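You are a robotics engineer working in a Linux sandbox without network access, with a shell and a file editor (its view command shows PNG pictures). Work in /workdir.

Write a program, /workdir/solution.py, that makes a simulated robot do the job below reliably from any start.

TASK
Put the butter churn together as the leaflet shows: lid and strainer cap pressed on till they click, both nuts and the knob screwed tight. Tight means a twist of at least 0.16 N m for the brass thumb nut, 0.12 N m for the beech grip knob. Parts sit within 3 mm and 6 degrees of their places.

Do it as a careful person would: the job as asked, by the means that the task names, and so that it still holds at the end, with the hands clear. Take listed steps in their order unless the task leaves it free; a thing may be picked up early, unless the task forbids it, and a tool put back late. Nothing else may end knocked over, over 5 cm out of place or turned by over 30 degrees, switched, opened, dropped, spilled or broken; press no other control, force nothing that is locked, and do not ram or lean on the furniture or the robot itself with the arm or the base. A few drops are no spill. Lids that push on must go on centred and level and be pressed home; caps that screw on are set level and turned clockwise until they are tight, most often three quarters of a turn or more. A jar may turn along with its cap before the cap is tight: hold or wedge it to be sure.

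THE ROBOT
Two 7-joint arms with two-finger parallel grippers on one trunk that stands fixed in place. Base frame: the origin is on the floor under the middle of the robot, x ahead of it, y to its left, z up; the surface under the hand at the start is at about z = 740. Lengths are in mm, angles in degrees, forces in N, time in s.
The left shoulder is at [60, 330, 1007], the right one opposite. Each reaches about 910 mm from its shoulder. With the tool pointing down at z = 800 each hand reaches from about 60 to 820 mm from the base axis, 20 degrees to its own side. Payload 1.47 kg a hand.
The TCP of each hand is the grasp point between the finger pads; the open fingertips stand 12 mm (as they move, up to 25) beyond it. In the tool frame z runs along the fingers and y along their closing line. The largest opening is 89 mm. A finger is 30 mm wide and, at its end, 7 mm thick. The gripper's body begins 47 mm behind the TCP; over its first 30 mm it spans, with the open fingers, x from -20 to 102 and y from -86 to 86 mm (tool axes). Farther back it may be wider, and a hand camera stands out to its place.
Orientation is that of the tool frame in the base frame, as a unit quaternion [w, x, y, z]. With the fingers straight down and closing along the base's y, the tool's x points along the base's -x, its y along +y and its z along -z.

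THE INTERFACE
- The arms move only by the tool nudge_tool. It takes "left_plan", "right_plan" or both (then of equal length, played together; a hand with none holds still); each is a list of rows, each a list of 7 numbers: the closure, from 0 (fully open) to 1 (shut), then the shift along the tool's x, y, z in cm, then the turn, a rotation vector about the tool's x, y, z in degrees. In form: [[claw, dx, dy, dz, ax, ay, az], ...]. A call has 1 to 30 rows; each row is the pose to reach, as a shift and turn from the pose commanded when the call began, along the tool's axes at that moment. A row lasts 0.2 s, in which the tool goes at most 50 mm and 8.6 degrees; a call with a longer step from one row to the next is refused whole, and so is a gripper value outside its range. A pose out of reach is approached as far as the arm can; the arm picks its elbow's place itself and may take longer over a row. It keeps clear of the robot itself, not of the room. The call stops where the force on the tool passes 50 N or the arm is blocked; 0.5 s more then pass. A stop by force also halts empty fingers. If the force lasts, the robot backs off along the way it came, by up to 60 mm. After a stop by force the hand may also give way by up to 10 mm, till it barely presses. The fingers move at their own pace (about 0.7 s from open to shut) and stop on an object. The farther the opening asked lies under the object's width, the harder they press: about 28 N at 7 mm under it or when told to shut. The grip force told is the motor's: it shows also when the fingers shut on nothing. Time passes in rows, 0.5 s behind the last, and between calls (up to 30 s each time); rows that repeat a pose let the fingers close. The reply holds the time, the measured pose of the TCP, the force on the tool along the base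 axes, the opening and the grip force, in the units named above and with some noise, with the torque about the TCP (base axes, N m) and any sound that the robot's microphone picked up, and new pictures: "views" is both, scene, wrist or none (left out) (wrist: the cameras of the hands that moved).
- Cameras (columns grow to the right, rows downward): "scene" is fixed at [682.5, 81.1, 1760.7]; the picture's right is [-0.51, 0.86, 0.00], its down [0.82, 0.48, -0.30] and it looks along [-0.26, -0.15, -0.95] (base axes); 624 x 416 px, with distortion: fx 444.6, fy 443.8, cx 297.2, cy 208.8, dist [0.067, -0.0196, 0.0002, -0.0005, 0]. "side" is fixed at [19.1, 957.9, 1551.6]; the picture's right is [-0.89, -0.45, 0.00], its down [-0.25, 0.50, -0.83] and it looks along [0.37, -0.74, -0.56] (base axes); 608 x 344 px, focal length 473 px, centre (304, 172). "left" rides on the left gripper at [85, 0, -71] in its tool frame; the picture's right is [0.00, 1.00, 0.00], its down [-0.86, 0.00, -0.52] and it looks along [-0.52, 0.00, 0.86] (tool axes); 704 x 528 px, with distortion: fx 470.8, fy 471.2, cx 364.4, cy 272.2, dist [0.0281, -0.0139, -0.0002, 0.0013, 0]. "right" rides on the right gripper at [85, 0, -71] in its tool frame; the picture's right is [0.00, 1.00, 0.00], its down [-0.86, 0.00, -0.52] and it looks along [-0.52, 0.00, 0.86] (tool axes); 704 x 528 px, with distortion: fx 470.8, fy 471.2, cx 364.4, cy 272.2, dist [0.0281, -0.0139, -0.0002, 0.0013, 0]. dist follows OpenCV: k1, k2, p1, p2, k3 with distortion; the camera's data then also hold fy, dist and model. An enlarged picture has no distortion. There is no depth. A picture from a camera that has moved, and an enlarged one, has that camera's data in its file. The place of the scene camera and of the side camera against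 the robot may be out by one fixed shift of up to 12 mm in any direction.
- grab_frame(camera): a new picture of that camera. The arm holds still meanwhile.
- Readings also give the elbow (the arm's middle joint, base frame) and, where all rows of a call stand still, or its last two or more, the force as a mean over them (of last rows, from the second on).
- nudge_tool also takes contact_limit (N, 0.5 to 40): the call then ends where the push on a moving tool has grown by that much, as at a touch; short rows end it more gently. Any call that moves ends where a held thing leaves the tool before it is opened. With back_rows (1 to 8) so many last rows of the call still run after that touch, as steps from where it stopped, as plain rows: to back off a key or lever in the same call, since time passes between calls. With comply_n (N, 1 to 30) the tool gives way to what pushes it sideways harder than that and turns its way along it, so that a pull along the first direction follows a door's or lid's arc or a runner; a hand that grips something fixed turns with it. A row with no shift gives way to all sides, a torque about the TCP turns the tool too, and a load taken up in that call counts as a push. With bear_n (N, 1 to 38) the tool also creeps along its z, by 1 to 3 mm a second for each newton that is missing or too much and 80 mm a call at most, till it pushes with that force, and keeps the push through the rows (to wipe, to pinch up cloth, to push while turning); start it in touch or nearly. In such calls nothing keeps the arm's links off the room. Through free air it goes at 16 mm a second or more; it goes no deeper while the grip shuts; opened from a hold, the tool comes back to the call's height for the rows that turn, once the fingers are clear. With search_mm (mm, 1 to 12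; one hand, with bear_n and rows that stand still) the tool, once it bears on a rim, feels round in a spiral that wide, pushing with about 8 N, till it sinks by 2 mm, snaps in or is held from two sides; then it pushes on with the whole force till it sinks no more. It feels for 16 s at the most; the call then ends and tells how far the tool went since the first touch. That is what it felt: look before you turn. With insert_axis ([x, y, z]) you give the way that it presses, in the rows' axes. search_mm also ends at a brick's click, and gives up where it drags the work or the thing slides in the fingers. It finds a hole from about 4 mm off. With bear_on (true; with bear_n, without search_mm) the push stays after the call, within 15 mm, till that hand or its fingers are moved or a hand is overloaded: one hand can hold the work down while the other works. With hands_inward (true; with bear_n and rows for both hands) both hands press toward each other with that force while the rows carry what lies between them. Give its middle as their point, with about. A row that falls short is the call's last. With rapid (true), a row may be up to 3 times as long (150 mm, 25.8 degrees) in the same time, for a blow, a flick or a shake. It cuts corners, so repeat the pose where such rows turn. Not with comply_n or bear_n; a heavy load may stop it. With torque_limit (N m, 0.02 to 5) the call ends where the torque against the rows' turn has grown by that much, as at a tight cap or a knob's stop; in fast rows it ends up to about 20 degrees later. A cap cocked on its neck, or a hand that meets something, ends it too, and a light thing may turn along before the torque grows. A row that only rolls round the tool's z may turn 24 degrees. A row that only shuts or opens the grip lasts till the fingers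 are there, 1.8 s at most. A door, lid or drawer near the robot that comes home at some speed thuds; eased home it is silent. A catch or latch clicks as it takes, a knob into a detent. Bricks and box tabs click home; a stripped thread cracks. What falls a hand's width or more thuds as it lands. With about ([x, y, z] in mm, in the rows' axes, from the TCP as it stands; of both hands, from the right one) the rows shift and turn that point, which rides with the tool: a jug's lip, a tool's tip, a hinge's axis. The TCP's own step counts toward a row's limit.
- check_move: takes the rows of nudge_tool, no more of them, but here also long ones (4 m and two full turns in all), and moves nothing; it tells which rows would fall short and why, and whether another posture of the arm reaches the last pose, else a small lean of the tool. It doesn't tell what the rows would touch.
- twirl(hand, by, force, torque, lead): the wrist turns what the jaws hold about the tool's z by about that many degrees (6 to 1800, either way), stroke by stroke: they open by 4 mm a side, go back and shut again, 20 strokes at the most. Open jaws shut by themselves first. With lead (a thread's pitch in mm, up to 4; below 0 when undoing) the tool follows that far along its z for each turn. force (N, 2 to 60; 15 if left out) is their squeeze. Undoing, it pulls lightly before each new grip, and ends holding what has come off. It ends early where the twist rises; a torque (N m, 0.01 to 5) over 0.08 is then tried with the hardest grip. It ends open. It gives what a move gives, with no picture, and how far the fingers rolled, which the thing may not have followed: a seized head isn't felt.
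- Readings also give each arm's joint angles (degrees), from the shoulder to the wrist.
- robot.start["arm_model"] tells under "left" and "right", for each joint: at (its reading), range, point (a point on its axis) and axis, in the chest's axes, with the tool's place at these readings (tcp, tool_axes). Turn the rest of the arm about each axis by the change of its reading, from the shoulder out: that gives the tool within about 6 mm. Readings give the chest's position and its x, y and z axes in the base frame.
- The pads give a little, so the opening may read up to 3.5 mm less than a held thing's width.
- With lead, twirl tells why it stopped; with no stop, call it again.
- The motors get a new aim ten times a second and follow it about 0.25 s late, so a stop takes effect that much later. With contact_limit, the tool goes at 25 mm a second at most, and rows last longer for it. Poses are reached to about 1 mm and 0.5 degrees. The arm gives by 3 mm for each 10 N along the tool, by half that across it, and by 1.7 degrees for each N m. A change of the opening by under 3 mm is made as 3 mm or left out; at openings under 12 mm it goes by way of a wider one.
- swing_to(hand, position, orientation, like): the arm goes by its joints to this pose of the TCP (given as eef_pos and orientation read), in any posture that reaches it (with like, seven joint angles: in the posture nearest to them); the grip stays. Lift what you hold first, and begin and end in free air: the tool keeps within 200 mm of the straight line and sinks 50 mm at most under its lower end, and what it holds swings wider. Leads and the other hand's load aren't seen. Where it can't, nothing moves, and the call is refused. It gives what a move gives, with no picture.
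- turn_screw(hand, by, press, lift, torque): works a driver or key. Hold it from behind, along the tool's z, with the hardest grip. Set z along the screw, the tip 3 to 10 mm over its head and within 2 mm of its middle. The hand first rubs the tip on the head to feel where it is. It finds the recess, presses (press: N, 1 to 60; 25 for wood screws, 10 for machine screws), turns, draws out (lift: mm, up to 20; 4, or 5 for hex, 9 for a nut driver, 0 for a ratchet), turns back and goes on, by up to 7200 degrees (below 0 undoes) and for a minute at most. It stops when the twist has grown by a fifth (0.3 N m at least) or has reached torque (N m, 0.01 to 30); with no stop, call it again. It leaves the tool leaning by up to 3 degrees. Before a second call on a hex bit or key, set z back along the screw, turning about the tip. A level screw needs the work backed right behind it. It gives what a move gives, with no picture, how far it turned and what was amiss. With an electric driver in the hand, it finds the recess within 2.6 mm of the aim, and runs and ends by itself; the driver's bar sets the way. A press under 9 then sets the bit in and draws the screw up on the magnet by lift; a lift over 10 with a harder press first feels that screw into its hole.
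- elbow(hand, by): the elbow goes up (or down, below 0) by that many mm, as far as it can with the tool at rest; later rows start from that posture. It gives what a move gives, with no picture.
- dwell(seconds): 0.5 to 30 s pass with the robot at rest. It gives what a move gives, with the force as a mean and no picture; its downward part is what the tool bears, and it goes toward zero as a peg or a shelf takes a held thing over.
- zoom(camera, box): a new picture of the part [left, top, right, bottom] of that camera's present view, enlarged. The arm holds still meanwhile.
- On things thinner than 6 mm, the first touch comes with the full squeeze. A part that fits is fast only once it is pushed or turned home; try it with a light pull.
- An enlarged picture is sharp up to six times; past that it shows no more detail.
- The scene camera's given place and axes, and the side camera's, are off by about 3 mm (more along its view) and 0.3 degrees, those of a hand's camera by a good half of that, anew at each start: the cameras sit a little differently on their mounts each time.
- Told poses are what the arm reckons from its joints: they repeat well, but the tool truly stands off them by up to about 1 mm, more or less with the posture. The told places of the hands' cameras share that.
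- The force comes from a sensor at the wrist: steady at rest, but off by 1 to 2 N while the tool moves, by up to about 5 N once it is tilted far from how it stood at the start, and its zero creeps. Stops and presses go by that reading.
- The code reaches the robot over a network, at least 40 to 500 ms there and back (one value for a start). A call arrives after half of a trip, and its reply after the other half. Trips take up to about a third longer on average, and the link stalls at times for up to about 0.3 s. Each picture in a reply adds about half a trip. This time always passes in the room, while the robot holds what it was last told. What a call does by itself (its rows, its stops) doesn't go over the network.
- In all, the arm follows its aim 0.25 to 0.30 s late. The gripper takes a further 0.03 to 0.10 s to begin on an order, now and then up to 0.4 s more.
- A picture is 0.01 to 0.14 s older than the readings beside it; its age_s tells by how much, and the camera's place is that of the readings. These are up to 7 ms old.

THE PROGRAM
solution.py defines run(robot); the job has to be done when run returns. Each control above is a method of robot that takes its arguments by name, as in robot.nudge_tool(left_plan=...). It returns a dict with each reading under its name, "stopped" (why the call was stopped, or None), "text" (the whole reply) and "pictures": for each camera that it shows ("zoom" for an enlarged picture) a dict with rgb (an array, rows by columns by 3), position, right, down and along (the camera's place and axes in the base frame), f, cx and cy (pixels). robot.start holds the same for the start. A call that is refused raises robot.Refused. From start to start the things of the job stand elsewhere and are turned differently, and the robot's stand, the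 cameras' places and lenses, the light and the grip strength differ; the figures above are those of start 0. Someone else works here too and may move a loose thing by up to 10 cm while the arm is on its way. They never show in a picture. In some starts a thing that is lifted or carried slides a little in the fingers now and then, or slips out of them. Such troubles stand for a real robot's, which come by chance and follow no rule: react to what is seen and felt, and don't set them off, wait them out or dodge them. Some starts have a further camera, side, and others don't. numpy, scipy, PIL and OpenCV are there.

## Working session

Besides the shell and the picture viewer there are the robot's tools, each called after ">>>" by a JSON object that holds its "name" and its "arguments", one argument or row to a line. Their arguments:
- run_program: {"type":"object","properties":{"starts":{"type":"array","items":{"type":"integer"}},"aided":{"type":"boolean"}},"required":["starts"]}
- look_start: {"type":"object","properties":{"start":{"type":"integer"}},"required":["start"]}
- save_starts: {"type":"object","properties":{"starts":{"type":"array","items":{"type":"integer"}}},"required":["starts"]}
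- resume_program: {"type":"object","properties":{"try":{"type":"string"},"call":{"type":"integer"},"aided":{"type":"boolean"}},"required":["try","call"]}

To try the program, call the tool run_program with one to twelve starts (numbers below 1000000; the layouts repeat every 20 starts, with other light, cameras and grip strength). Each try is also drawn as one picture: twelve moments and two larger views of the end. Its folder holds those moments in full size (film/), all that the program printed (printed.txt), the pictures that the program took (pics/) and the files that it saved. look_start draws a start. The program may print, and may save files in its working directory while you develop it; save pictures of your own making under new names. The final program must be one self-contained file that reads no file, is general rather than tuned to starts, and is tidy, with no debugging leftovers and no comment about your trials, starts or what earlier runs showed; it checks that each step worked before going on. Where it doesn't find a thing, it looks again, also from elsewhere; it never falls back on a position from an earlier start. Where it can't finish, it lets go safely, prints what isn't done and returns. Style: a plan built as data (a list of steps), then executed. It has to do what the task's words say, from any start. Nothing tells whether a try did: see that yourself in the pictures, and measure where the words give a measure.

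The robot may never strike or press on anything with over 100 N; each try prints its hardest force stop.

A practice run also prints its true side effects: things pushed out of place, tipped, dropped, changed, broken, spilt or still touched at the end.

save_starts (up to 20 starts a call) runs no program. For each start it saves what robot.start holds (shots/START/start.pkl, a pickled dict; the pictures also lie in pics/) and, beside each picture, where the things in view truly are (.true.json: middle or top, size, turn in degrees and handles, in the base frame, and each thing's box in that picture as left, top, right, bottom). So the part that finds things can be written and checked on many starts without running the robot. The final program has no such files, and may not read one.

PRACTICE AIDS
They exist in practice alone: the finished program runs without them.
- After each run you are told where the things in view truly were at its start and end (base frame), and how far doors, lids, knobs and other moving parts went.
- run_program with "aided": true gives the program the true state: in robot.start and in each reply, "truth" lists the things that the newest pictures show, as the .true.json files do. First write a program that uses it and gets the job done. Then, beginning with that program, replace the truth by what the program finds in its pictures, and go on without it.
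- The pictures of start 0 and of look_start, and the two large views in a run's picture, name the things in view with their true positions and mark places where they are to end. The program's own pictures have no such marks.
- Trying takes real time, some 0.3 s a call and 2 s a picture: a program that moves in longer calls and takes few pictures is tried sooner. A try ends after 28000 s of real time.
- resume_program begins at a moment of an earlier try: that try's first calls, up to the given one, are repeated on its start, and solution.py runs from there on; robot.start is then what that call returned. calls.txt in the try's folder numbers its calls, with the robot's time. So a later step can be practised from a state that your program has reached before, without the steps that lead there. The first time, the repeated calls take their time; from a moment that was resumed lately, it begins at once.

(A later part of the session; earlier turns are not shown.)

```bash
cd /workdir; ./lg 063_start301 150 | awk '$1>=520 && $1<=745' | grep -E " lid " | awk '$5>0.2 || $3!="none"' | head -40; for d in runs/063*; do echo -n "$(basename $d): "; grep -E "found +lid" $d/log.txt | awk '{printf "%s ", $5}'; echo; done
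```

```text
 535 991 none lid 0.77 0.12 0.22 0.31 [522.9 16.7 871.5 -89.2 0. ] 
 536 991 found lid 0.74 0.10 0.20 0.32 [522.9 17.1 870.4 -88.9 0. ] TRUE [522.9 17.5 870. -89. 0. ]
 541 991 sight lid 0.89 [522.7 17.1 870.8 -89.1 0. ] TRUE [522.9 17.5 870. -89. 0. ]
 571 1055 none lid 0.83 0.13 0.21 0.39 [522.7 17.1 870.8 -89.1 0. ] 
 572 1055 none lid 0.82 0.15 0.23 0.35 [523.2 17.1 870.1 -88.3 0. ] 
 575 1055 none lid 0.84 0.15 0.22 0.38 [529.1 15.8 870. -61.8 0. ] 
 577 1055 none lid 0.82 0.13 0.21 0.48 [516.6 13.2 870. -80.6 0. ] 
 586 1096 none lid 0.73 0.19 0.24 0.17 [522.7 17.1 870.8 -89.1 0. ] 
 587 1096 none lid 0.75 0.13 0.24 0.19 [523.7 16.7 870. -88.8 0. ] 
 589 1096 none lid 0.75 0.17 0.23 0.27 [534.2 10.6 870. -100.7 0. ] 
 590 1096 none lid 0.75 0.13 0.33 0.33 [530.5 26. 870. -95.6 0. ] 
 597 1126 none lid 0.69 0.25 0.27 0.32 [522.7 17.1 870.8 -89.1 0. ] 
 598 1126 none lid 0.67 0.22 0.28 0.33 [523.4 17.6 870. -88.8 0. ] 
 600 1126 none lid 0.23 0.19 0.25 0.26 [785. -465.6 870. -122.8 0. ] 
 608 1153 none lid 0.64 0.16 0.25 0.42 [522.7 17.1 870.8 -89.1 0. ] 
 609 1153 none lid 0.64 0.18 0.26 0.41 [522.4 17.8 870. -89.1 0. ] 
 611 1153 none lid 0.65 0.23 0.23 0.39 [515.8 11.9 870. -80.1 0. ] 
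 634 1198 PRINT Trouble: the lid is not found.
 640 1227 none lid 0.74 0.17 0.25 0.17 [522.7 17.1 870.8 -89.1 0. ] 
 641 1227 none lid 0.75 0.16 0.25 0.19 [523.3 16.9 870. -88.6 0. ] 
 642 1227 none lid 0.21 0.19 0.15 0.18 [527.9 -22.8 870.1 -64.5 0. ] 
 645 1227 none lid 0.77 0.19 0.26 0.20 [517. 17.7 870. -96.7 0. ] 
 654 1262 none lid 0.69 0.23 0.27 0.34 [522.7 17.1 870.8 -89.1 0. ] 
 655 1262 none lid 0.69 0.16 0.27 0.33 [523.1 17.4 869.9 -88.7 0. ] 
 660 1262 none lid 0.68 0.17 0.23 0.34 [524.7 22.8 870. -80.2 0. ] 
 667 1292 none lid 0.65 0.20 0.30 0.42 [522.7 17.1 870.8 -89.1 0. ] 
 668 1292 none lid 0.64 0.19 0.33 0.43 [522.6 17.9 869.9 -88.8 0. ] 
 670 1292 none lid 0.62 0.26 0.24 0.19 [532.9 9.2 870. -59.5 0. ] 
 697 1357 none lid 0.83 0.13 0.19 0.39 [522.7 17.1 870.8 -89.1 0. ] 
 698 1357 found lid 0.84 0.14 0.24 0.36 [508. 13. 915. 19.6 144.9] TRUE [522.9 17.5 870. -89. 0. ]
 740 1441 none lid 0.34 0.14 0.27 0.26 [532.9 21.2 870. 19.2 0.8] 
 741 1441 none lid 0.56 0.16 0.21 0.15 [523.5 17. 870. -88.5 0. ] 
 742 1441 none lid 0.56 0.15 0.22 0.30 [529.4 19. 870. -94.6 0. ] 
 745 1441 none lid 0.55 0.16 0.24 0.31 [514.8 11.4 870. -78.5 0. ] 
063_start300: 0.82 0.68 0.68 0.62 0.80 0.81 0.70 0.71 0.66 0.84 0.85 0.85 0.62 0.68 0.89 0.88 
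063_start301: 0.79 0.14 0.14 0.11 0.10 0.15 0.11 0.09 0.82 0.75 0.61 0.65 0.78 0.74 0.84 0.43 0.80 0.16 0.65 0.84 
063_start302: 0.80 0.62 0.59 0.68 0.69 0.68 0.78 0.87 0.88 0.87 0.87 
063_start303: 0.79 0.50 0.74 0.75 0.54 0.64 0.70 0.71 0.72 0.83 0.85 0.84 0.84 0.84 0.86 
063_start304: 0.70 0.67 0.73 0.74 0.75 0.69 0.63 0.70 0.66 0.78 0.86 0.79 0.83 
063_start305: 0.75 0.67 0.67 0.67 0.81 0.81 0.60 0.70 0.73 0.79 0.61 0.63 0.68 0.69 0.81 0.78 0.76 0.77 0.69 0.79 0.79 0.75 0.69 0.82 0.79 
```

```bash
cd /workdir; f(){ ./lg $1 170 | awk -v a=$2 -v b=$3 '$1>=a && $1<=b' | grep -v -E "found (lid|block|rest|crank|bearing|pinion|first|second)|touch\[" | awk '$3!="none" || $5>0.45 || $6>0.5' | sed 's/ J \[.*//; s/ 0\. \]/]/g' | head -${4:-20}; echo; }; f 063_start305 995 1200 22; f 063_start304 131 215 14; f 063_start304 648 860 16
```

```text
 995 2265 INJECT knob lean 0.07198503546182063 low 1002 [538.3 215.3 1058.1 210.8 0.1] TRUE [496. 289. 740. 76. 180.]
 995 2265 PRINT Trouble: the knob slipped out of the fingers.
1003 2271 MISS knob 0.16 [474.6 68. 904.6 -89. 0.4] TRUE [496. 289. 740. 76. 180.]
1013 2287 MISS knob 0.00 [474.7 67.9 882. -89.2] TRUE [496. 289. 740. 76. 180.]
1023 2300 MISS knob 0.00 [474.7 67.9 882. -89.2] TRUE [496. 289. 740. 76. 180.]
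1033 2313 MISS knob 0.05 [474.6 67.9 899.2 -89.1 0.1] TRUE [496. 289. 740. 76. 180.]
1034 2313 found knob 0.25 0.50 [517.7 322.7 748.8 -122.7 80. ] TRUE [496. 289. 740. 76. 180.]
1034 2313 STEP put_on ('knob',)
1034 2313 choose knob tilt 80 [3.6, 18.0] [496.5 289.8 766.3 237.3 -0. ]
1044 2341 none lid 0.00 [463.2 33.8 870.9 -89.2] 
1045 2341 none lid 0.09 [464.4 457.1 870. -91.6] 
1046 2341 none lid 0.11 [449.4 577.9 869.9 -112.7] 
1047 2341 none lid 0.09 [499.8 456.8 870. -87.7] 
1048 2341 none lid 0.13 [616.3 585.2 870. -122.3] 
1049 2341 none lid 0.08 [569.4 460.4 870. -111.8] 
1050 2341 none lid 0.13 [610.4 585.8 870. -108.9] 
1051 2341 none block 0.00 [444.9 159.4 741. 83.8] 
1052 2341 none block 0.21 [416.5 433. 740. -0.5] 
1053 2341 none block 0.17 [829. 429.1 740. -1.5] 
1054 2341 none block 0.15 [819.6 436.4 740. 7.8] 
1055 2341 MISS knob 0.00 [474.7 67.9 882. -89.2] TRUE [496. 289. 740. 76. 180.]
1065 2362 none lid 0.00 [463.2 33.8 870.9 -89.2] 

 131 258 INJECT washer lean 20.010808725419913 low 959 [481.6 14.3 979.7 -85.8] TRUE [484. -7. 890. 9. 173.]
 131 258 PRINT Trouble: the washer slipped out of the fingers.
 148 273 MISS washer 0.33 [483.2 13.7 888.7 -91.7 0.3] TRUE [484. -7. 890. 9. 173.]
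 159 298 MISS washer 0.00 [483.3 13.7 885. -91.7 0.4] 
 162 298 none washer 0.75 0.73 [392.5 -324.6 740. -0.] 
 164 298 none washer 0.68 0.69 [460.3 -245.6 740. 0.1] 
 168 313 MISS washer 0.00 [483.3 13.7 885. -91.7 0.4] 
 170 313 none washer 0.69 0.66 [394.5 -324.8 740. 0.1] 
 173 313 none washer 0.58 0.59 [458.3 -249.4 740.1 29.8] 
 179 331 MISS washer 0.31 [483.3 14. 887.6 -91.7 0.4] TRUE [484. -7. 890. 9. 173.]
 181 331 found washer 0.69 0.61 [486.3 -7.8 886.2 90.4] TRUE [484. -7. 890. 9. 173.]
 181 331 STEP put_on ('washer',)
 181 331 choose washer tilt 0 [-8.3, -2.3, -2.8, -2.8] [486.3 -7.8 908.7 -89.6]
 184 348 found washer 0.74 0.69 0.69 0.69 0.69 0.68 0.57 0.57 0.56 0.59 [484.9 -11.3 886.1 90.1] TRUE [484. -7. 890. 9. 173.]

 648 1180 INJECT knob lean 0.03058817091206042 low 1002 [488.3 65.4 1058.5 260.8] TRUE [402. 150. 731. 179. 81.]
 648 1180 PRINT Trouble: the knob slipped out of the fingers.
 656 1188 MISS knob 0.12 [493.6 45.3 881.9 -91.1 0.3] TRUE [402. 150. 731. 179. 81.]
 657 1188 found knob 0.11 0.78 [402.9 173.1 749.2 -92.3 80. ] TRUE [402. 150. 731. 179. 81.]
 657 1188 STEP put_on ('knob',)
 659 1200 choose knob tilt 80 [-15.0, 18.0] [401.3 134.1 766.7 267.7 -0. ]
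 662 1207 found knob 0.28 0.84 0.79 0.79 0.79 0.79 [404.4 176.6 749.6 -92.9 80. ] TRUE [402. 150. 731. 179. 81.]
 662 1207 choose knob tilt 80 [-13.1, 16.7] [402.4 137.6 767. 267.1 -0. ]
 665 1215 took knob w 29.6 drawn [0. 0. 0.]
 667 1220 free_spot (([500. , 212.2, 766.4, 90. , 0.3]), 80, ([500. , 200. , 740. , 89.9,]))
 678 1248 choose knob tilt 80 [18.0] [500.1 222.4 769.9 269.9 -25. ]
 681 1254 found knob 0.11 0.76 [504.1 175.3 748.9 95.6 80. ] TRUE [501. 201. 732. 7. 81.]
 681 1254 choose knob tilt 80 [18.0] [499.3 224.6 769.9 275.6 -25. ]
 684 1262 took knob w 29.6 drawn [0. 0. 0.]
 686 1267 SLIP knob [499.5 223. 1058.4 275.9 -25.3] nudge_tool
 686 1267 left [] the held thing left the tool; ['heard: thud'] [499.5 223. 1058.4 275.9 -25.3] F [0. 0.2 0.1] w 0.0
```

```bash
cd /workdir && ls && wc -l src/*
```

```text
__pycache__
ba.json
ba.py
ba_run.py
build.sh
dev.py
ed.py
exp21.py
exp22.py
inj.sh
lg
lib0.py
lr
mont.py
pics
pk.py
proto0.py
runs
shots
solution.py
src
src_v1
src_v2
src_v3
src_v4
src_v5
start0
t2.py
tab.py
tr
vt.py
   58 src/a_head.py
  111 src/b_shape.py
   84 src/c_models.py
  201 src/d_vision.py
  269 src/e_hand.py
  380 src/f_parts.py
  487 src/g_job.py
  116 src/z_dev.py
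 1706 total
```

```bash
cd /workdir && cat src/g_job.py
```

```text
# ---------------------------------------------------------------- the job

# Where a part is tried, one after the other, if it bears on the rim of its seat.
TAPS = [(0, 0), *(apply(frame(yaw=yaw), (1.3, 0, 0))[:2] for yaw in (90, 270, 30, 210, 150, 330))]


def grasp_stance(hand, place, grasp, yaw, lean):
    """The stance for a grasp of a part on this place; a leaning pad keeps its low corner up."""
    lift = 14 * abs(math.sin(math.radians(lean))) * (grasp.at[2] < 10)
    tips = place @ frame(*grasp.at) @ frame(0, 0, lift, yaw) @ frame(grasp.ahead) @ turned('y', lean) @ DOWN
    return withdrawn(stance_of(tips, hand.easy_yaw), tip_reach(grasp.width))


def carry_stance(hand, pose):
    """The stance that brings the held part to this pose."""
    stance = stance_of(pose @ inverse(hand.grip), hand.easy_yaw)
    stance[:3] += pose[:3, 3] - (tool_pose(stance) @ hand.grip)[:3, 3]
    return stance


def squared(grip, aim, part, grasp):
    """The grip after the fingers have shut: they centre the part and turn its flats to them."""
    if part.shape in (LID, WHEEL, BAR):
        grip[:3, :3] = aim[:3, :3]
    elif part.shape is DASHER and grasp.mounts:
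        grip = moved(grip, frame(), (0, 0, 0, -math.degrees(math.asin(grip[1, 2])), 0, 0))
    grip[1, 3] -= apply(grip @ inverse(part.posture.pose), grasp.at)[1]
    return grip


class Job(Bench):
    # Picking up and laying down

    def best_stance(self, hand, part, place, grasp):
        """How the hand best stands for this grasp of the part on this place, and the room it has there."""
        level = [yaw for yaw in grasp.yaws if abs((place @ frame(yaw=yaw))[2, 1]) < (0.07 if grasp.mounts else 0.25)]
        stances = [grasp_stance(hand, place, grasp, yaw, lean) for yaw in level for lean in grasp.leans]
        if grasp.slants:
            stances = [stance for stance in stances if hand.reaches(withdrawn(stance, 130))]
        return self.roomiest(hand, stances, hand_points(grasp.opening), hand.easy_yaw + wrap(70 * part.setbacks, 240),
                             SURE_ROOM, place[2, 3] + 1, part)

    def choose_grasp(self, hand, part):
        """The first of the part's grasps with enough room, else the roomiest, and the stance for it.

        A grasp that has failed twice comes last.
        """
        choices = []
        for grasp in sorted(part.posture.grasps, key=lambda grasp: part.tried.count(grasp) // 2):
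            choices.append((grasp, *self.best_stance(hand, part, part.place, grasp)))
            if choices[-1][2] > LEAST_ROOM:
                break
        grasp, stance, room = max(choices, key=lambda choice: choice[2])
        if room < -LEAST_ROOM:
            raise Trouble(f'there is no room to take the {part.name}')
        return grasp, stance

    def hover(self, hand, part, height):
        """Brings the hand this far over the part, ready for a grasp. Gives the grasp and its stance."""
        grasp, stance = self.choose_grasp(hand, part)
        hand.aim_opening(grasp.opening + (19 if height > 50 else 0))
        height += apply(part.pose, part.shape.corners)[:, 2].max() - stance[2]
        hand.travel(withdrawn(stance, height) if grasp.slants else raised(stance, height))
        return grasp, stance

    def look_from_above(self, hand, part):
        for _ in range(3):
            if hand.contorted:
                hand.park()
            if part.pose is None:
                self.take_stock(hand)
            if part.pose is None:
                raise Trouble(f'the {part.name} is not found')
            self.hover(hand, part, 70)
            if not part.fallen:
                part.pose = self.sight(hand, part, part.pose)
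            elif not self.identify(hand, part, part.place, again=True):
                part.lose()
                part.setbacks += 1
            if part.pose is not None:
                return
        raise Trouble(f'the {part.name} cannot be made out from above')

    def take(self, hand, part):
        self.look_from_above(hand, part)
        grasp, stance = self.hover(hand, part, 50)
        part.tried.append(grasp)
        if hand.touches(stance) and hand.stance[2] > stance[2] + (4 if grasp.mounts else 8):
            raise Trouble(f'something is in the way of the {hand.side} hand')
        seen = part.pose
        if grasp.mounts:
            seen = self.sight(hand, part, part.pose, (3, 3, 0), 3, (1, 1, 0.7, 0, 0, 2), [self.last_view])
        if seen is None:
            raise Trouble(f'the {part.name} is not between the fingers')
        hand.set_opening(0)
        if hand.opening < 2 or grasp.mounts and abs(hand.opening - grasp.width + 0.5) > 2.5:
            raise Trouble(f'the fingers shut to {hand.opening:.0f} mm on the {part.name}')
        hand.load, hand.grasp, hand.held_width = part, grasp, hand.opening
        part.tried, part.clicks = [], hand.clicks
        hand.grip = squared(inverse(hand.pose) @ seen, inverse(tool_pose(stance)) @ part.pose, part, grasp)
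        tallest = max(apply(pose, shape.corners)[:, 2].max() for shape, pose in self.others(self.parts['leaflet']))
        swing = norm(apply(hand.grip, part.shape.corners)[:, ::2], axis=1).max()
        hand.carry_height = min(TRAVEL, tallest + 25 + max(swing, 30))
        if part.shape is DASHER and part.fallen and grasp.mounts:
            self.straighten(hand)
        self.draw_out(hand)
        hand.rise()

    def straighten(self, hand):
        """Sets the dasher upright where it leaned, in a jar in the middle, so that it comes out freely."""
        pose, seat = hand.pose @ hand.grip, self.seat_pose(hand.load)
        foot = pose[:3, 3]
        if math.dist(foot[:2], seat[:2, 3]) < 45:
            hand.lift(max(seat[2, 3] + hand.load.seat.entry + 2 - foot[2], 2))
            foot = *seat[:2, 3], (hand.pose @ hand.grip)[2, 3]
        hand.touches(carry_stance(hand, frame(*foot, yaw_of(pose))), pace=3, force=9)

    def draw_out(self, hand):
        """If something hangs over the part just taken, draws the part out from under it."""
        shape, pose = hand.load.shape, hand.pose @ hand.grip
        load = apply(pose, np.linspace(shape.middle, shape.corners[::1 + len(shape.corners) // 120], 5).reshape(-1, 3))
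        column = np.vstack([load + (0, 0, height) for height in range(0, 240, 15)])
        own, top = np.vstack([load, apply(hand.pose, hand_points(hand.opening))]), load[:, 2].max()
        if self.room(column, top + 5) > 2:
            return
        for shift in (apply(frame(yaw=yaw), (far, 0, 5)) for far in (20, 40, 60, 90) for yaw in AROUND):
            on_the_way = min(self.room(own + share * shift, TABLE + 5) for share in (0.3, 0.6, 1))
            if on_the_way > min(self.room(own, TABLE + 5), 3) - 1 and self.room(column + shift, top + 5) > LEAST_ROOM:
                hand.lift(5)
                hand.touches(hand.stance + (*shift[:2], 0, 0, 0))
                return

    def sight_held(self, hand, slide, spin):
        """Looks for the held part, which may have slid (mm) and spun this far. Gives its pose, or None."""
        shape = hand.load.shape
        view = hand.close_up(shape, hand.pose @ hand.grip, slide - 4)
        pose, fingers = hand.pose @ hand.grip, hand.in_the_way()[:1]
        pads = hand.pose @ frame(z=tip_reach(hand.opening) - 8) @ turned('y', -hand.stance[4])
        poses = [moved(pose, pads, (0, 0, 0, 0, tilt, 0)) @ frame(yaw=yaw)
                 for tilt in range(-18, 19, 3) for yaw in range(-spin, spin + 1, 3)]
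        guesses = search(shape, view, poses, grid(0, 0, slide, step=0.5), 0.7, fingers)
        kept, score = fit(shape, pose, [view], (0.3, 0.3, 0.5, 0.3, 0.4, 0.3), fingers, pads, 1)
        slid = [fit(shape, guess, [view], (0.4, 0.3, 2, 0.3, 1.5, 2.3 if spin else 0.3), fingers, pads, 1.5)
                for guess in guesses]
        return best_fit(shape, [(kept, score + 0.06), *slid])

    def check_grip(self, hand):
        """Sees how the part now sits between the pads. Tells whether it was made out."""
        shape = hand.load.shape
        if hand.lost_load:
            raise Trouble(f'the {hand.load.name} slipped out of the fingers')
        spins = shape in (PINION, DASHER)
        seen = self.sight_held(hand, 14, 12 if spins else 0)
        if seen is None:
            seen = self.sight_held(hand, 36, 45 if spins else 0)
        if seen is not None and norm(apply(seen - hand.pose @ hand.grip, shape.corners), axis=1).max() > 1:
            hand.grip = inverse(hand.pose) @ seen
        return seen is not None

    def free_spot(self, hand):
        """Seeks where to lay the held part on the table, close by, so that it is easy to take again.

        Gives the hand's stance, and the posture and place that the part will have.
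        """
        part = hand.load
        lean = stance_of(part.pose @ inverse(hand.grip), 0)[4] + hand.grasp.turn
        own = np.vstack([apply(hand.grip, part.shape.corners), hand_points(hand.grasp.opening)])
        spots = sorted(grid(120, 200, 0, step=20) + (500, 240 * hand.outward, TABLE),
                       key=lambda spot: (-self.room(CLEARING + spot), math.dist(spot, part.pose[:3, 3])))
        for enough, spot, yaw in product((SURE_ROOM, LEAST_ROOM), spots, (90, 120, 60, 270, 240, 300)):
            pose = tool_pose((0, 0, 0, yaw * hand.outward, lean))
            middle, lowest = apply(pose @ hand.grip, part.shape.middle), apply(pose, own)[:, 2].min()
            stance = np.array([*spot - (*middle[:2], lowest), yaw * hand.outward, lean])
            posture = min(part.postures, key=lambda posture: abs(posture.tilt - tilt_of(pose @ hand.grip)))
            place = frame(*spot, heading_of(pose @ hand.grip))
            if (hand.reaches(raised(stance, 100)) and hand.reaches(withdrawn(stance, 70))
                    and self.room(swept(stance, own)) >= enough
                    and self.best_stance(hand, part, place, posture.grasps[0])[1] >= enough):
                return stance, posture, place
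        raise Trouble(f'there is no free spot for the {part.name}')

    def set_down(self, hand):
        """Lays the held part on the table; an upright dasher, which cannot stand there, goes in the jar."""
        part = hand.load
        if part.shape is DASHER and (hand.grasp.mounts or hand.grasp.turn):
            yaw = self.seat_yaw(hand, part)
            hand.travel(raised(self.seat_stance(hand, part, yaw), 155))
            self.check_grip(hand)
            stance, posture, place = self.seat_stance(hand, part, yaw), None, None
        else:
            stance, posture, place = self.free_spot(hand)
        hand.travel(raised(stance, 30 if posture else 150))
        hand.touches(raised(stance, -12), pace=2.5)
        hand.release()
        part.lose()
        if posture:
            part.posture, part.pose = posture, place @ posture.pose

    # Putting on

    def look_at(self, hand, name):
        base = self.parts[name]
        seen = self.sight(hand, base, base.pose, (8, 8, 0), 8, (3, 3, 1, 0, 0, 3))
        if seen is None:
            raise Trouble(f'the {name} is not where it was')
        self.relocate(base, frame(*seen[:3, 3], yaw_of(seen)))

    def seat_stance(self, hand, part, yaw):
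        return carry_stance(hand, self.seat_pose(part) @ frame(yaw=yaw))

    def seat_yaw(self, hand, part):
        """Of the turns in which the held part fits its seat, the one that leaves the hand best placed."""
        seat = part.seat
        yaws = np.arange(0, 360, part.shape.period or 15)
        stances = [self.seat_stance(hand, part, yaw) for yaw in yaws]
        best, _ = self.roomiest(hand, [raised(stance, seat.loose) for stance in stances],
                                hand_points(hand.grasp.width + 9, hollow=True), seat.yaw, 0)
        if best is None:
            raise Trouble(f'the seat of the {part.name} is out of reach')
        return min(zip(yaws, stances), key=lambda pair: abs(pair[1][3] - best[3]))[0]

    def lower_onto(self, hand, part):
        """Brings the held part down onto its seat. Tells whether it went on."""
        seat, yaw = part.seat, self.seat_yaw(hand, part)
        hand.travel(raised(self.seat_stance(hand, part, yaw), seat.entry) + (*seat.peek, 0, 0))
        if not self.check_grip(hand):
            raise Trouble(f'the {part.name} cannot be made out in the fingers')
        self.look_at(hand, seat.base)
        height = seat.entry + 3
        hand.move(raised(self.seat_stance(hand, part, yaw), seat.entry + max(seat.peek[2] - 15, 20)), pace=20)
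        for tap in TAPS:
            goal = self.seat_stance(hand, part, yaw) + (*tap, 0, 0, 0)
            bears = hand.touches(raised(goal, height + 3)) or hand.touches(raised(goal, -7), pace=1.5, force=7)
            self.check_grip(hand)
            height, aside, askew = self.miss(hand)
            if aside > 4 or askew > 9:
                break
            if bears and height < seat.loose:
                return True
            if not seat.loose < height < seat.entry + 3:
                break
            hand.lift(6)
        hand.lift(max(seat.entry - height, 0) + 25)
        return False

    def miss(self, hand):
        """How far the held part is above its seat, beside it, and tilted against it."""
        pose, seat = hand.pose @ hand.grip, self.seat_pose(hand.load)
        offset = (pose - seat)[:3, 3]
        return offset[2], norm(offset[:2]), tilt_of(inverse(seat) @ pose)

    def inspect(self, hand, part, height):
        """Sees that the part sits on its seat, at most this height above it."""
        if part.shape is not LID:  # the lid hides its base
            self.look_at(hand, part.seat.base)
        part.pose = self.sight_on_seat(hand, part, height)
        if part.pose is None or not self.sits(part, height, 3.5):
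            part.lose()
            raise Trouble(f'the {part.name} is not seen to sit right')

    # Screwing

    def hold_churn(self, hand):
        """Grips the lid, so that the churn does not turn along with a screw."""
        at, lean, opening, width = HOLDS[hand.side]
        lid, hold = self.parts['lid'], frame(*at) @ turned('y', lean) @ DOWN @ frame(z=-tip_reach(width))
        hand.aim_opening(opening)
        hand.travel(withdrawn(stance_of(lid.pose @ hold, hand.easy_yaw), 80))
        self.look_at(hand, 'lid')
        stance = stance_of(lid.pose @ hold, hand.easy_yaw)
        hand.move(withdrawn(stance, 60), pace=10)
        hand.approach(stance)
        hand.set_opening(0)
        if abs(hand.opening - width) > 3:
            raise Trouble(f'the {hand.side} hand has no hold of the lid')

    def slow_stroke(self, hand, stance, width, enough):
        """Turns on through 48 degrees with the hardest grip. Gives the greatest twist that was felt."""
        hand.approach(stance + (0, 0, 0, 24, 0))
        hand.play([[0] * 6] * 3)
        free, peak = hand.reading('wrist_torque')[2], 0.0
        hand.set_opening(0)
        for _ in range(16):
            hand.play([[0] * 5 + [3]] * 3)
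            peak = max(peak, hand.reading('wrist_torque')[2] - free)
            if peak > enough:
                break
        hand.set_opening(width + 7)
        return peak

    def tighten(self, hand, stance, screw):
        """Takes the part deeper and draws it tight. Gives the greatest twist that was felt."""
        hand.move(stance + (0, 0, 0, 24, 0))
        peak, enough = 0.0, screw.twist + 0.06
        for _ in range(6):
            peak = max(peak, self.slow_stroke(hand, raised(stance, -screw.deeper), screw.width, enough))
            if not screw.twist / 2 < peak < enough:
                break
        hand.move(stance, pace=2)
        return peak

    def run_down(self, hand, stance, screw):
        """Turns the part down its stud, stroke by stroke. Tells whether it got tight."""
        for stroke in range(14):
            hand.twist(-ROLL_LIMIT - hand.roll, 23)
            hand.set_opening(screw.width - 4)
            stiff = hand.twist(2 * ROLL_LIMIT, 15, torque_limit=0.1)
            hand.set_opening(screw.width + 7)
            if (stiff or stroke > 9) and self.tighten(hand, stance, screw) > screw.twist:
                return True
        return False

    # Steps of the plan

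    def survey(self, side):
        hand = self.hands[side]
        hand.set_opening(FULL_OPENING)
        for lookout in LOOKOUTS:
            hand.look_out(lookout)
            if hand.calibrate():
                break
        else:
            raise Trouble(f'the {side} camera does not make out its fingers')
        for part in self.find(hand, [part for part in self.parts.values() if part.side == side and part.pose is None]):
            if part.seat or part.shape is JAR:
                raise Trouble(f'the {part.name} is not found')

    def put_on(self, name):
        part = self.parts[name]
        hand = self.hands[part.side]
        for _ in range(6):
            if hand.load:
                self.set_down(hand)
            if part.pose is None:
                self.take_stock(hand)
            if part.pose is None:
                raise Trouble(f'the {name} is not found')
            if part.mounted:
                break
            self.take(hand, part)
            if hand.grasp.mounts:
                if not any(self.lower_onto(hand, part) for _ in range(2)):
                    raise Trouble(f'the {name} does not go onto its seat')
                part.pose, part.mounted = hand.pose @ hand.grip, True
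                hand.release()
                break
        else:
            raise Trouble(f'the {name} does not get upright')
        self.inspect(hand, part, part.seat.loose)

    def press_home(self, name, opening, height, yaw):
        """Presses on the part's middle with the fingertips till it clicks."""
        part = self.parts[name]
        hand = self.hands[part.side]
        if not part.mounted:
            self.put_on(name)
        point = apply(self.seat_pose(part), (0, 0, height + tip_reach(opening)))
        stance = np.array([*point, yaw_of(self.parts['lid'].pose) + yaw, 0])
        hand.aim_opening(opening)
        hand.travel(raised(stance, 60))
        hand.approach(raised(stance, 12))
        free = hand.reading('ft_force')[2]
        if not hand.touches(raised(stance, -4), pace=1.5):
            raise Trouble(f'the {name} is not under the fingers')
        while hand.clicks == part.clicks and hand.reading('ft_force')[2] - free < 44:
            if hand.play([[0, 0, 1.5, 0, 0, 0]] * 2) or hand.stance[2] < stance[2] - 6:
                break
        hand.back_off(60)
        if hand.clicks == part.clicks:
            raise Trouble(f'the {name} did not click')
        self.inspect(hand, part, 0)

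    def screw_tight(self, name, screw):
        part = self.parts[name]
        hand = self.hands[part.side]
        holder = self.other_hand(hand)
        if not part.mounted:
            self.put_on(name)
        hand.park()
        self.hold_churn(holder)
        stance = np.array([*self.seat_pose(part)[:3, 3], part.seat.yaw + 90 + yaw_of(self.parts['lid'].pose), 0])
        hand.aim_opening(screw.width + 20)
        hand.travel(raised(stance, part.shape.corners[:, 2].max() + 70))
        self.inspect(hand, part, part.seat.loose)
        stance[:3] = *part.pose[:2, 3], self.seat_pose(part)[2, 3] + screw.height + tip_reach(screw.width)
        hand.aim_opening(screw.width + 7)
        hand.move(raised(stance, 30), pace=10)
        hand.approach(stance)
        tight = self.run_down(hand, stance, screw)
        hand.move(raised(stance, 45), pace=10)
        holder.set_opening(holder.opening + 15)
        holder.back_off(80)
        if not tight:
            raise Trouble(f'the {name} did not get tight')
        self.inspect(hand, part, 0)

    # Carrying the plan out

    def come_clear(self):
        """Lifts both hands out of the work; only a load stays in the fingers."""
        for hand in self.hands.values():
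            if hand.lost_load:
                hand.load.lose()
                hand.load = None
            if not hand.load and hand.stance[2] < TRAVEL - 30:
                hand.set_opening(hand.opening + 9)
                hand.back_off(40)
            hand.rise()

    def carry_out(self, action, subject, *details):
        """Does one step of the plan, anew after each trouble. Tells whether it is done."""
        hand = self.hands[subject if subject in self.hands else self.parts[subject].side]
        for attempt in range(10):
            try:
                if attempt:
                    self.come_clear()
                self.other_hand(hand).park()
                if hand.contorted and not hand.load:
                    hand.park()
                if attempt and subject in self.parts:
                    self.take_stock(hand)
                action(self, subject, *details)
                return True
            except Trouble as trouble:
                print(f'Trouble: {trouble}.')
                if subject in self.parts:
                    self.parts[subject].setbacks += 1
        return False

    def finish(self):
        """Lays down what is still held, and takes both hands away."""
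        for _ in range(3):
            try:
                self.come_clear()
                for hand in self.hands.values():
                    if hand.load:
                        self.set_down(hand)
                    hand.park()
                return
            except Trouble as trouble:
                print(f'Trouble: {trouble}.')


@dataclass(frozen=True)
class Screw:
    width: float
    height: float  # of the fingertips above the seat, where they turn clear of everything
    deeper: float  # by so much they may go down for a short stroke
    twist: float  # N m


THUMB_NUT, GRIP_KNOB = Screw(22.6, 11.3, 6.5, 0.16), Screw(29.6, 41, 0, 0.12)

# How each hand holds the lid: fingertips in the lid's frame, lean, opening, width.
HOLDS = {'left': ((-26, 12, 29.6), -45, 20, 6), 'right': ((45, 0, 62), 90, FULL_OPENING, 70.4)}

PLAN = [
    (Job.survey, 'right'),
    (Job.survey, 'left'),
    (Job.put_on, 'dasher'),
    (Job.put_on, 'lid'),
    (Job.press_home, 'lid', 16, 19.5, 360),
    (Job.put_on, 'washer'),
    (Job.put_on, 'pinion'),
    (Job.put_on, 'crank wheel'),
    (Job.put_on, 'bearing bar'),
    (Job.put_on, 'first nut'),
    (Job.screw_tight, 'first nut', THUMB_NUT),
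    (Job.put_on, 'second nut'),
    (Job.screw_tight, 'second nut', THUMB_NUT),
    (Job.put_on, 'strainer cap'),
    (Job.press_home, 'strainer cap', 0, 16, 385),
    (Job.put_on, 'knob'),
    (Job.screw_tight, 'knob', GRIP_KNOB),
]


def run(robot):
    job, steps = Job(robot), list(PLAN)
    while steps and job.carry_out(*steps[0]):
        del steps[0]
    job.finish()
    for action, subject, *_ in steps:
        print(f'Not done: {action.__name__.replace("_", " ")}: {subject}.')
    if not steps:
        print('The churn is put together.')
```

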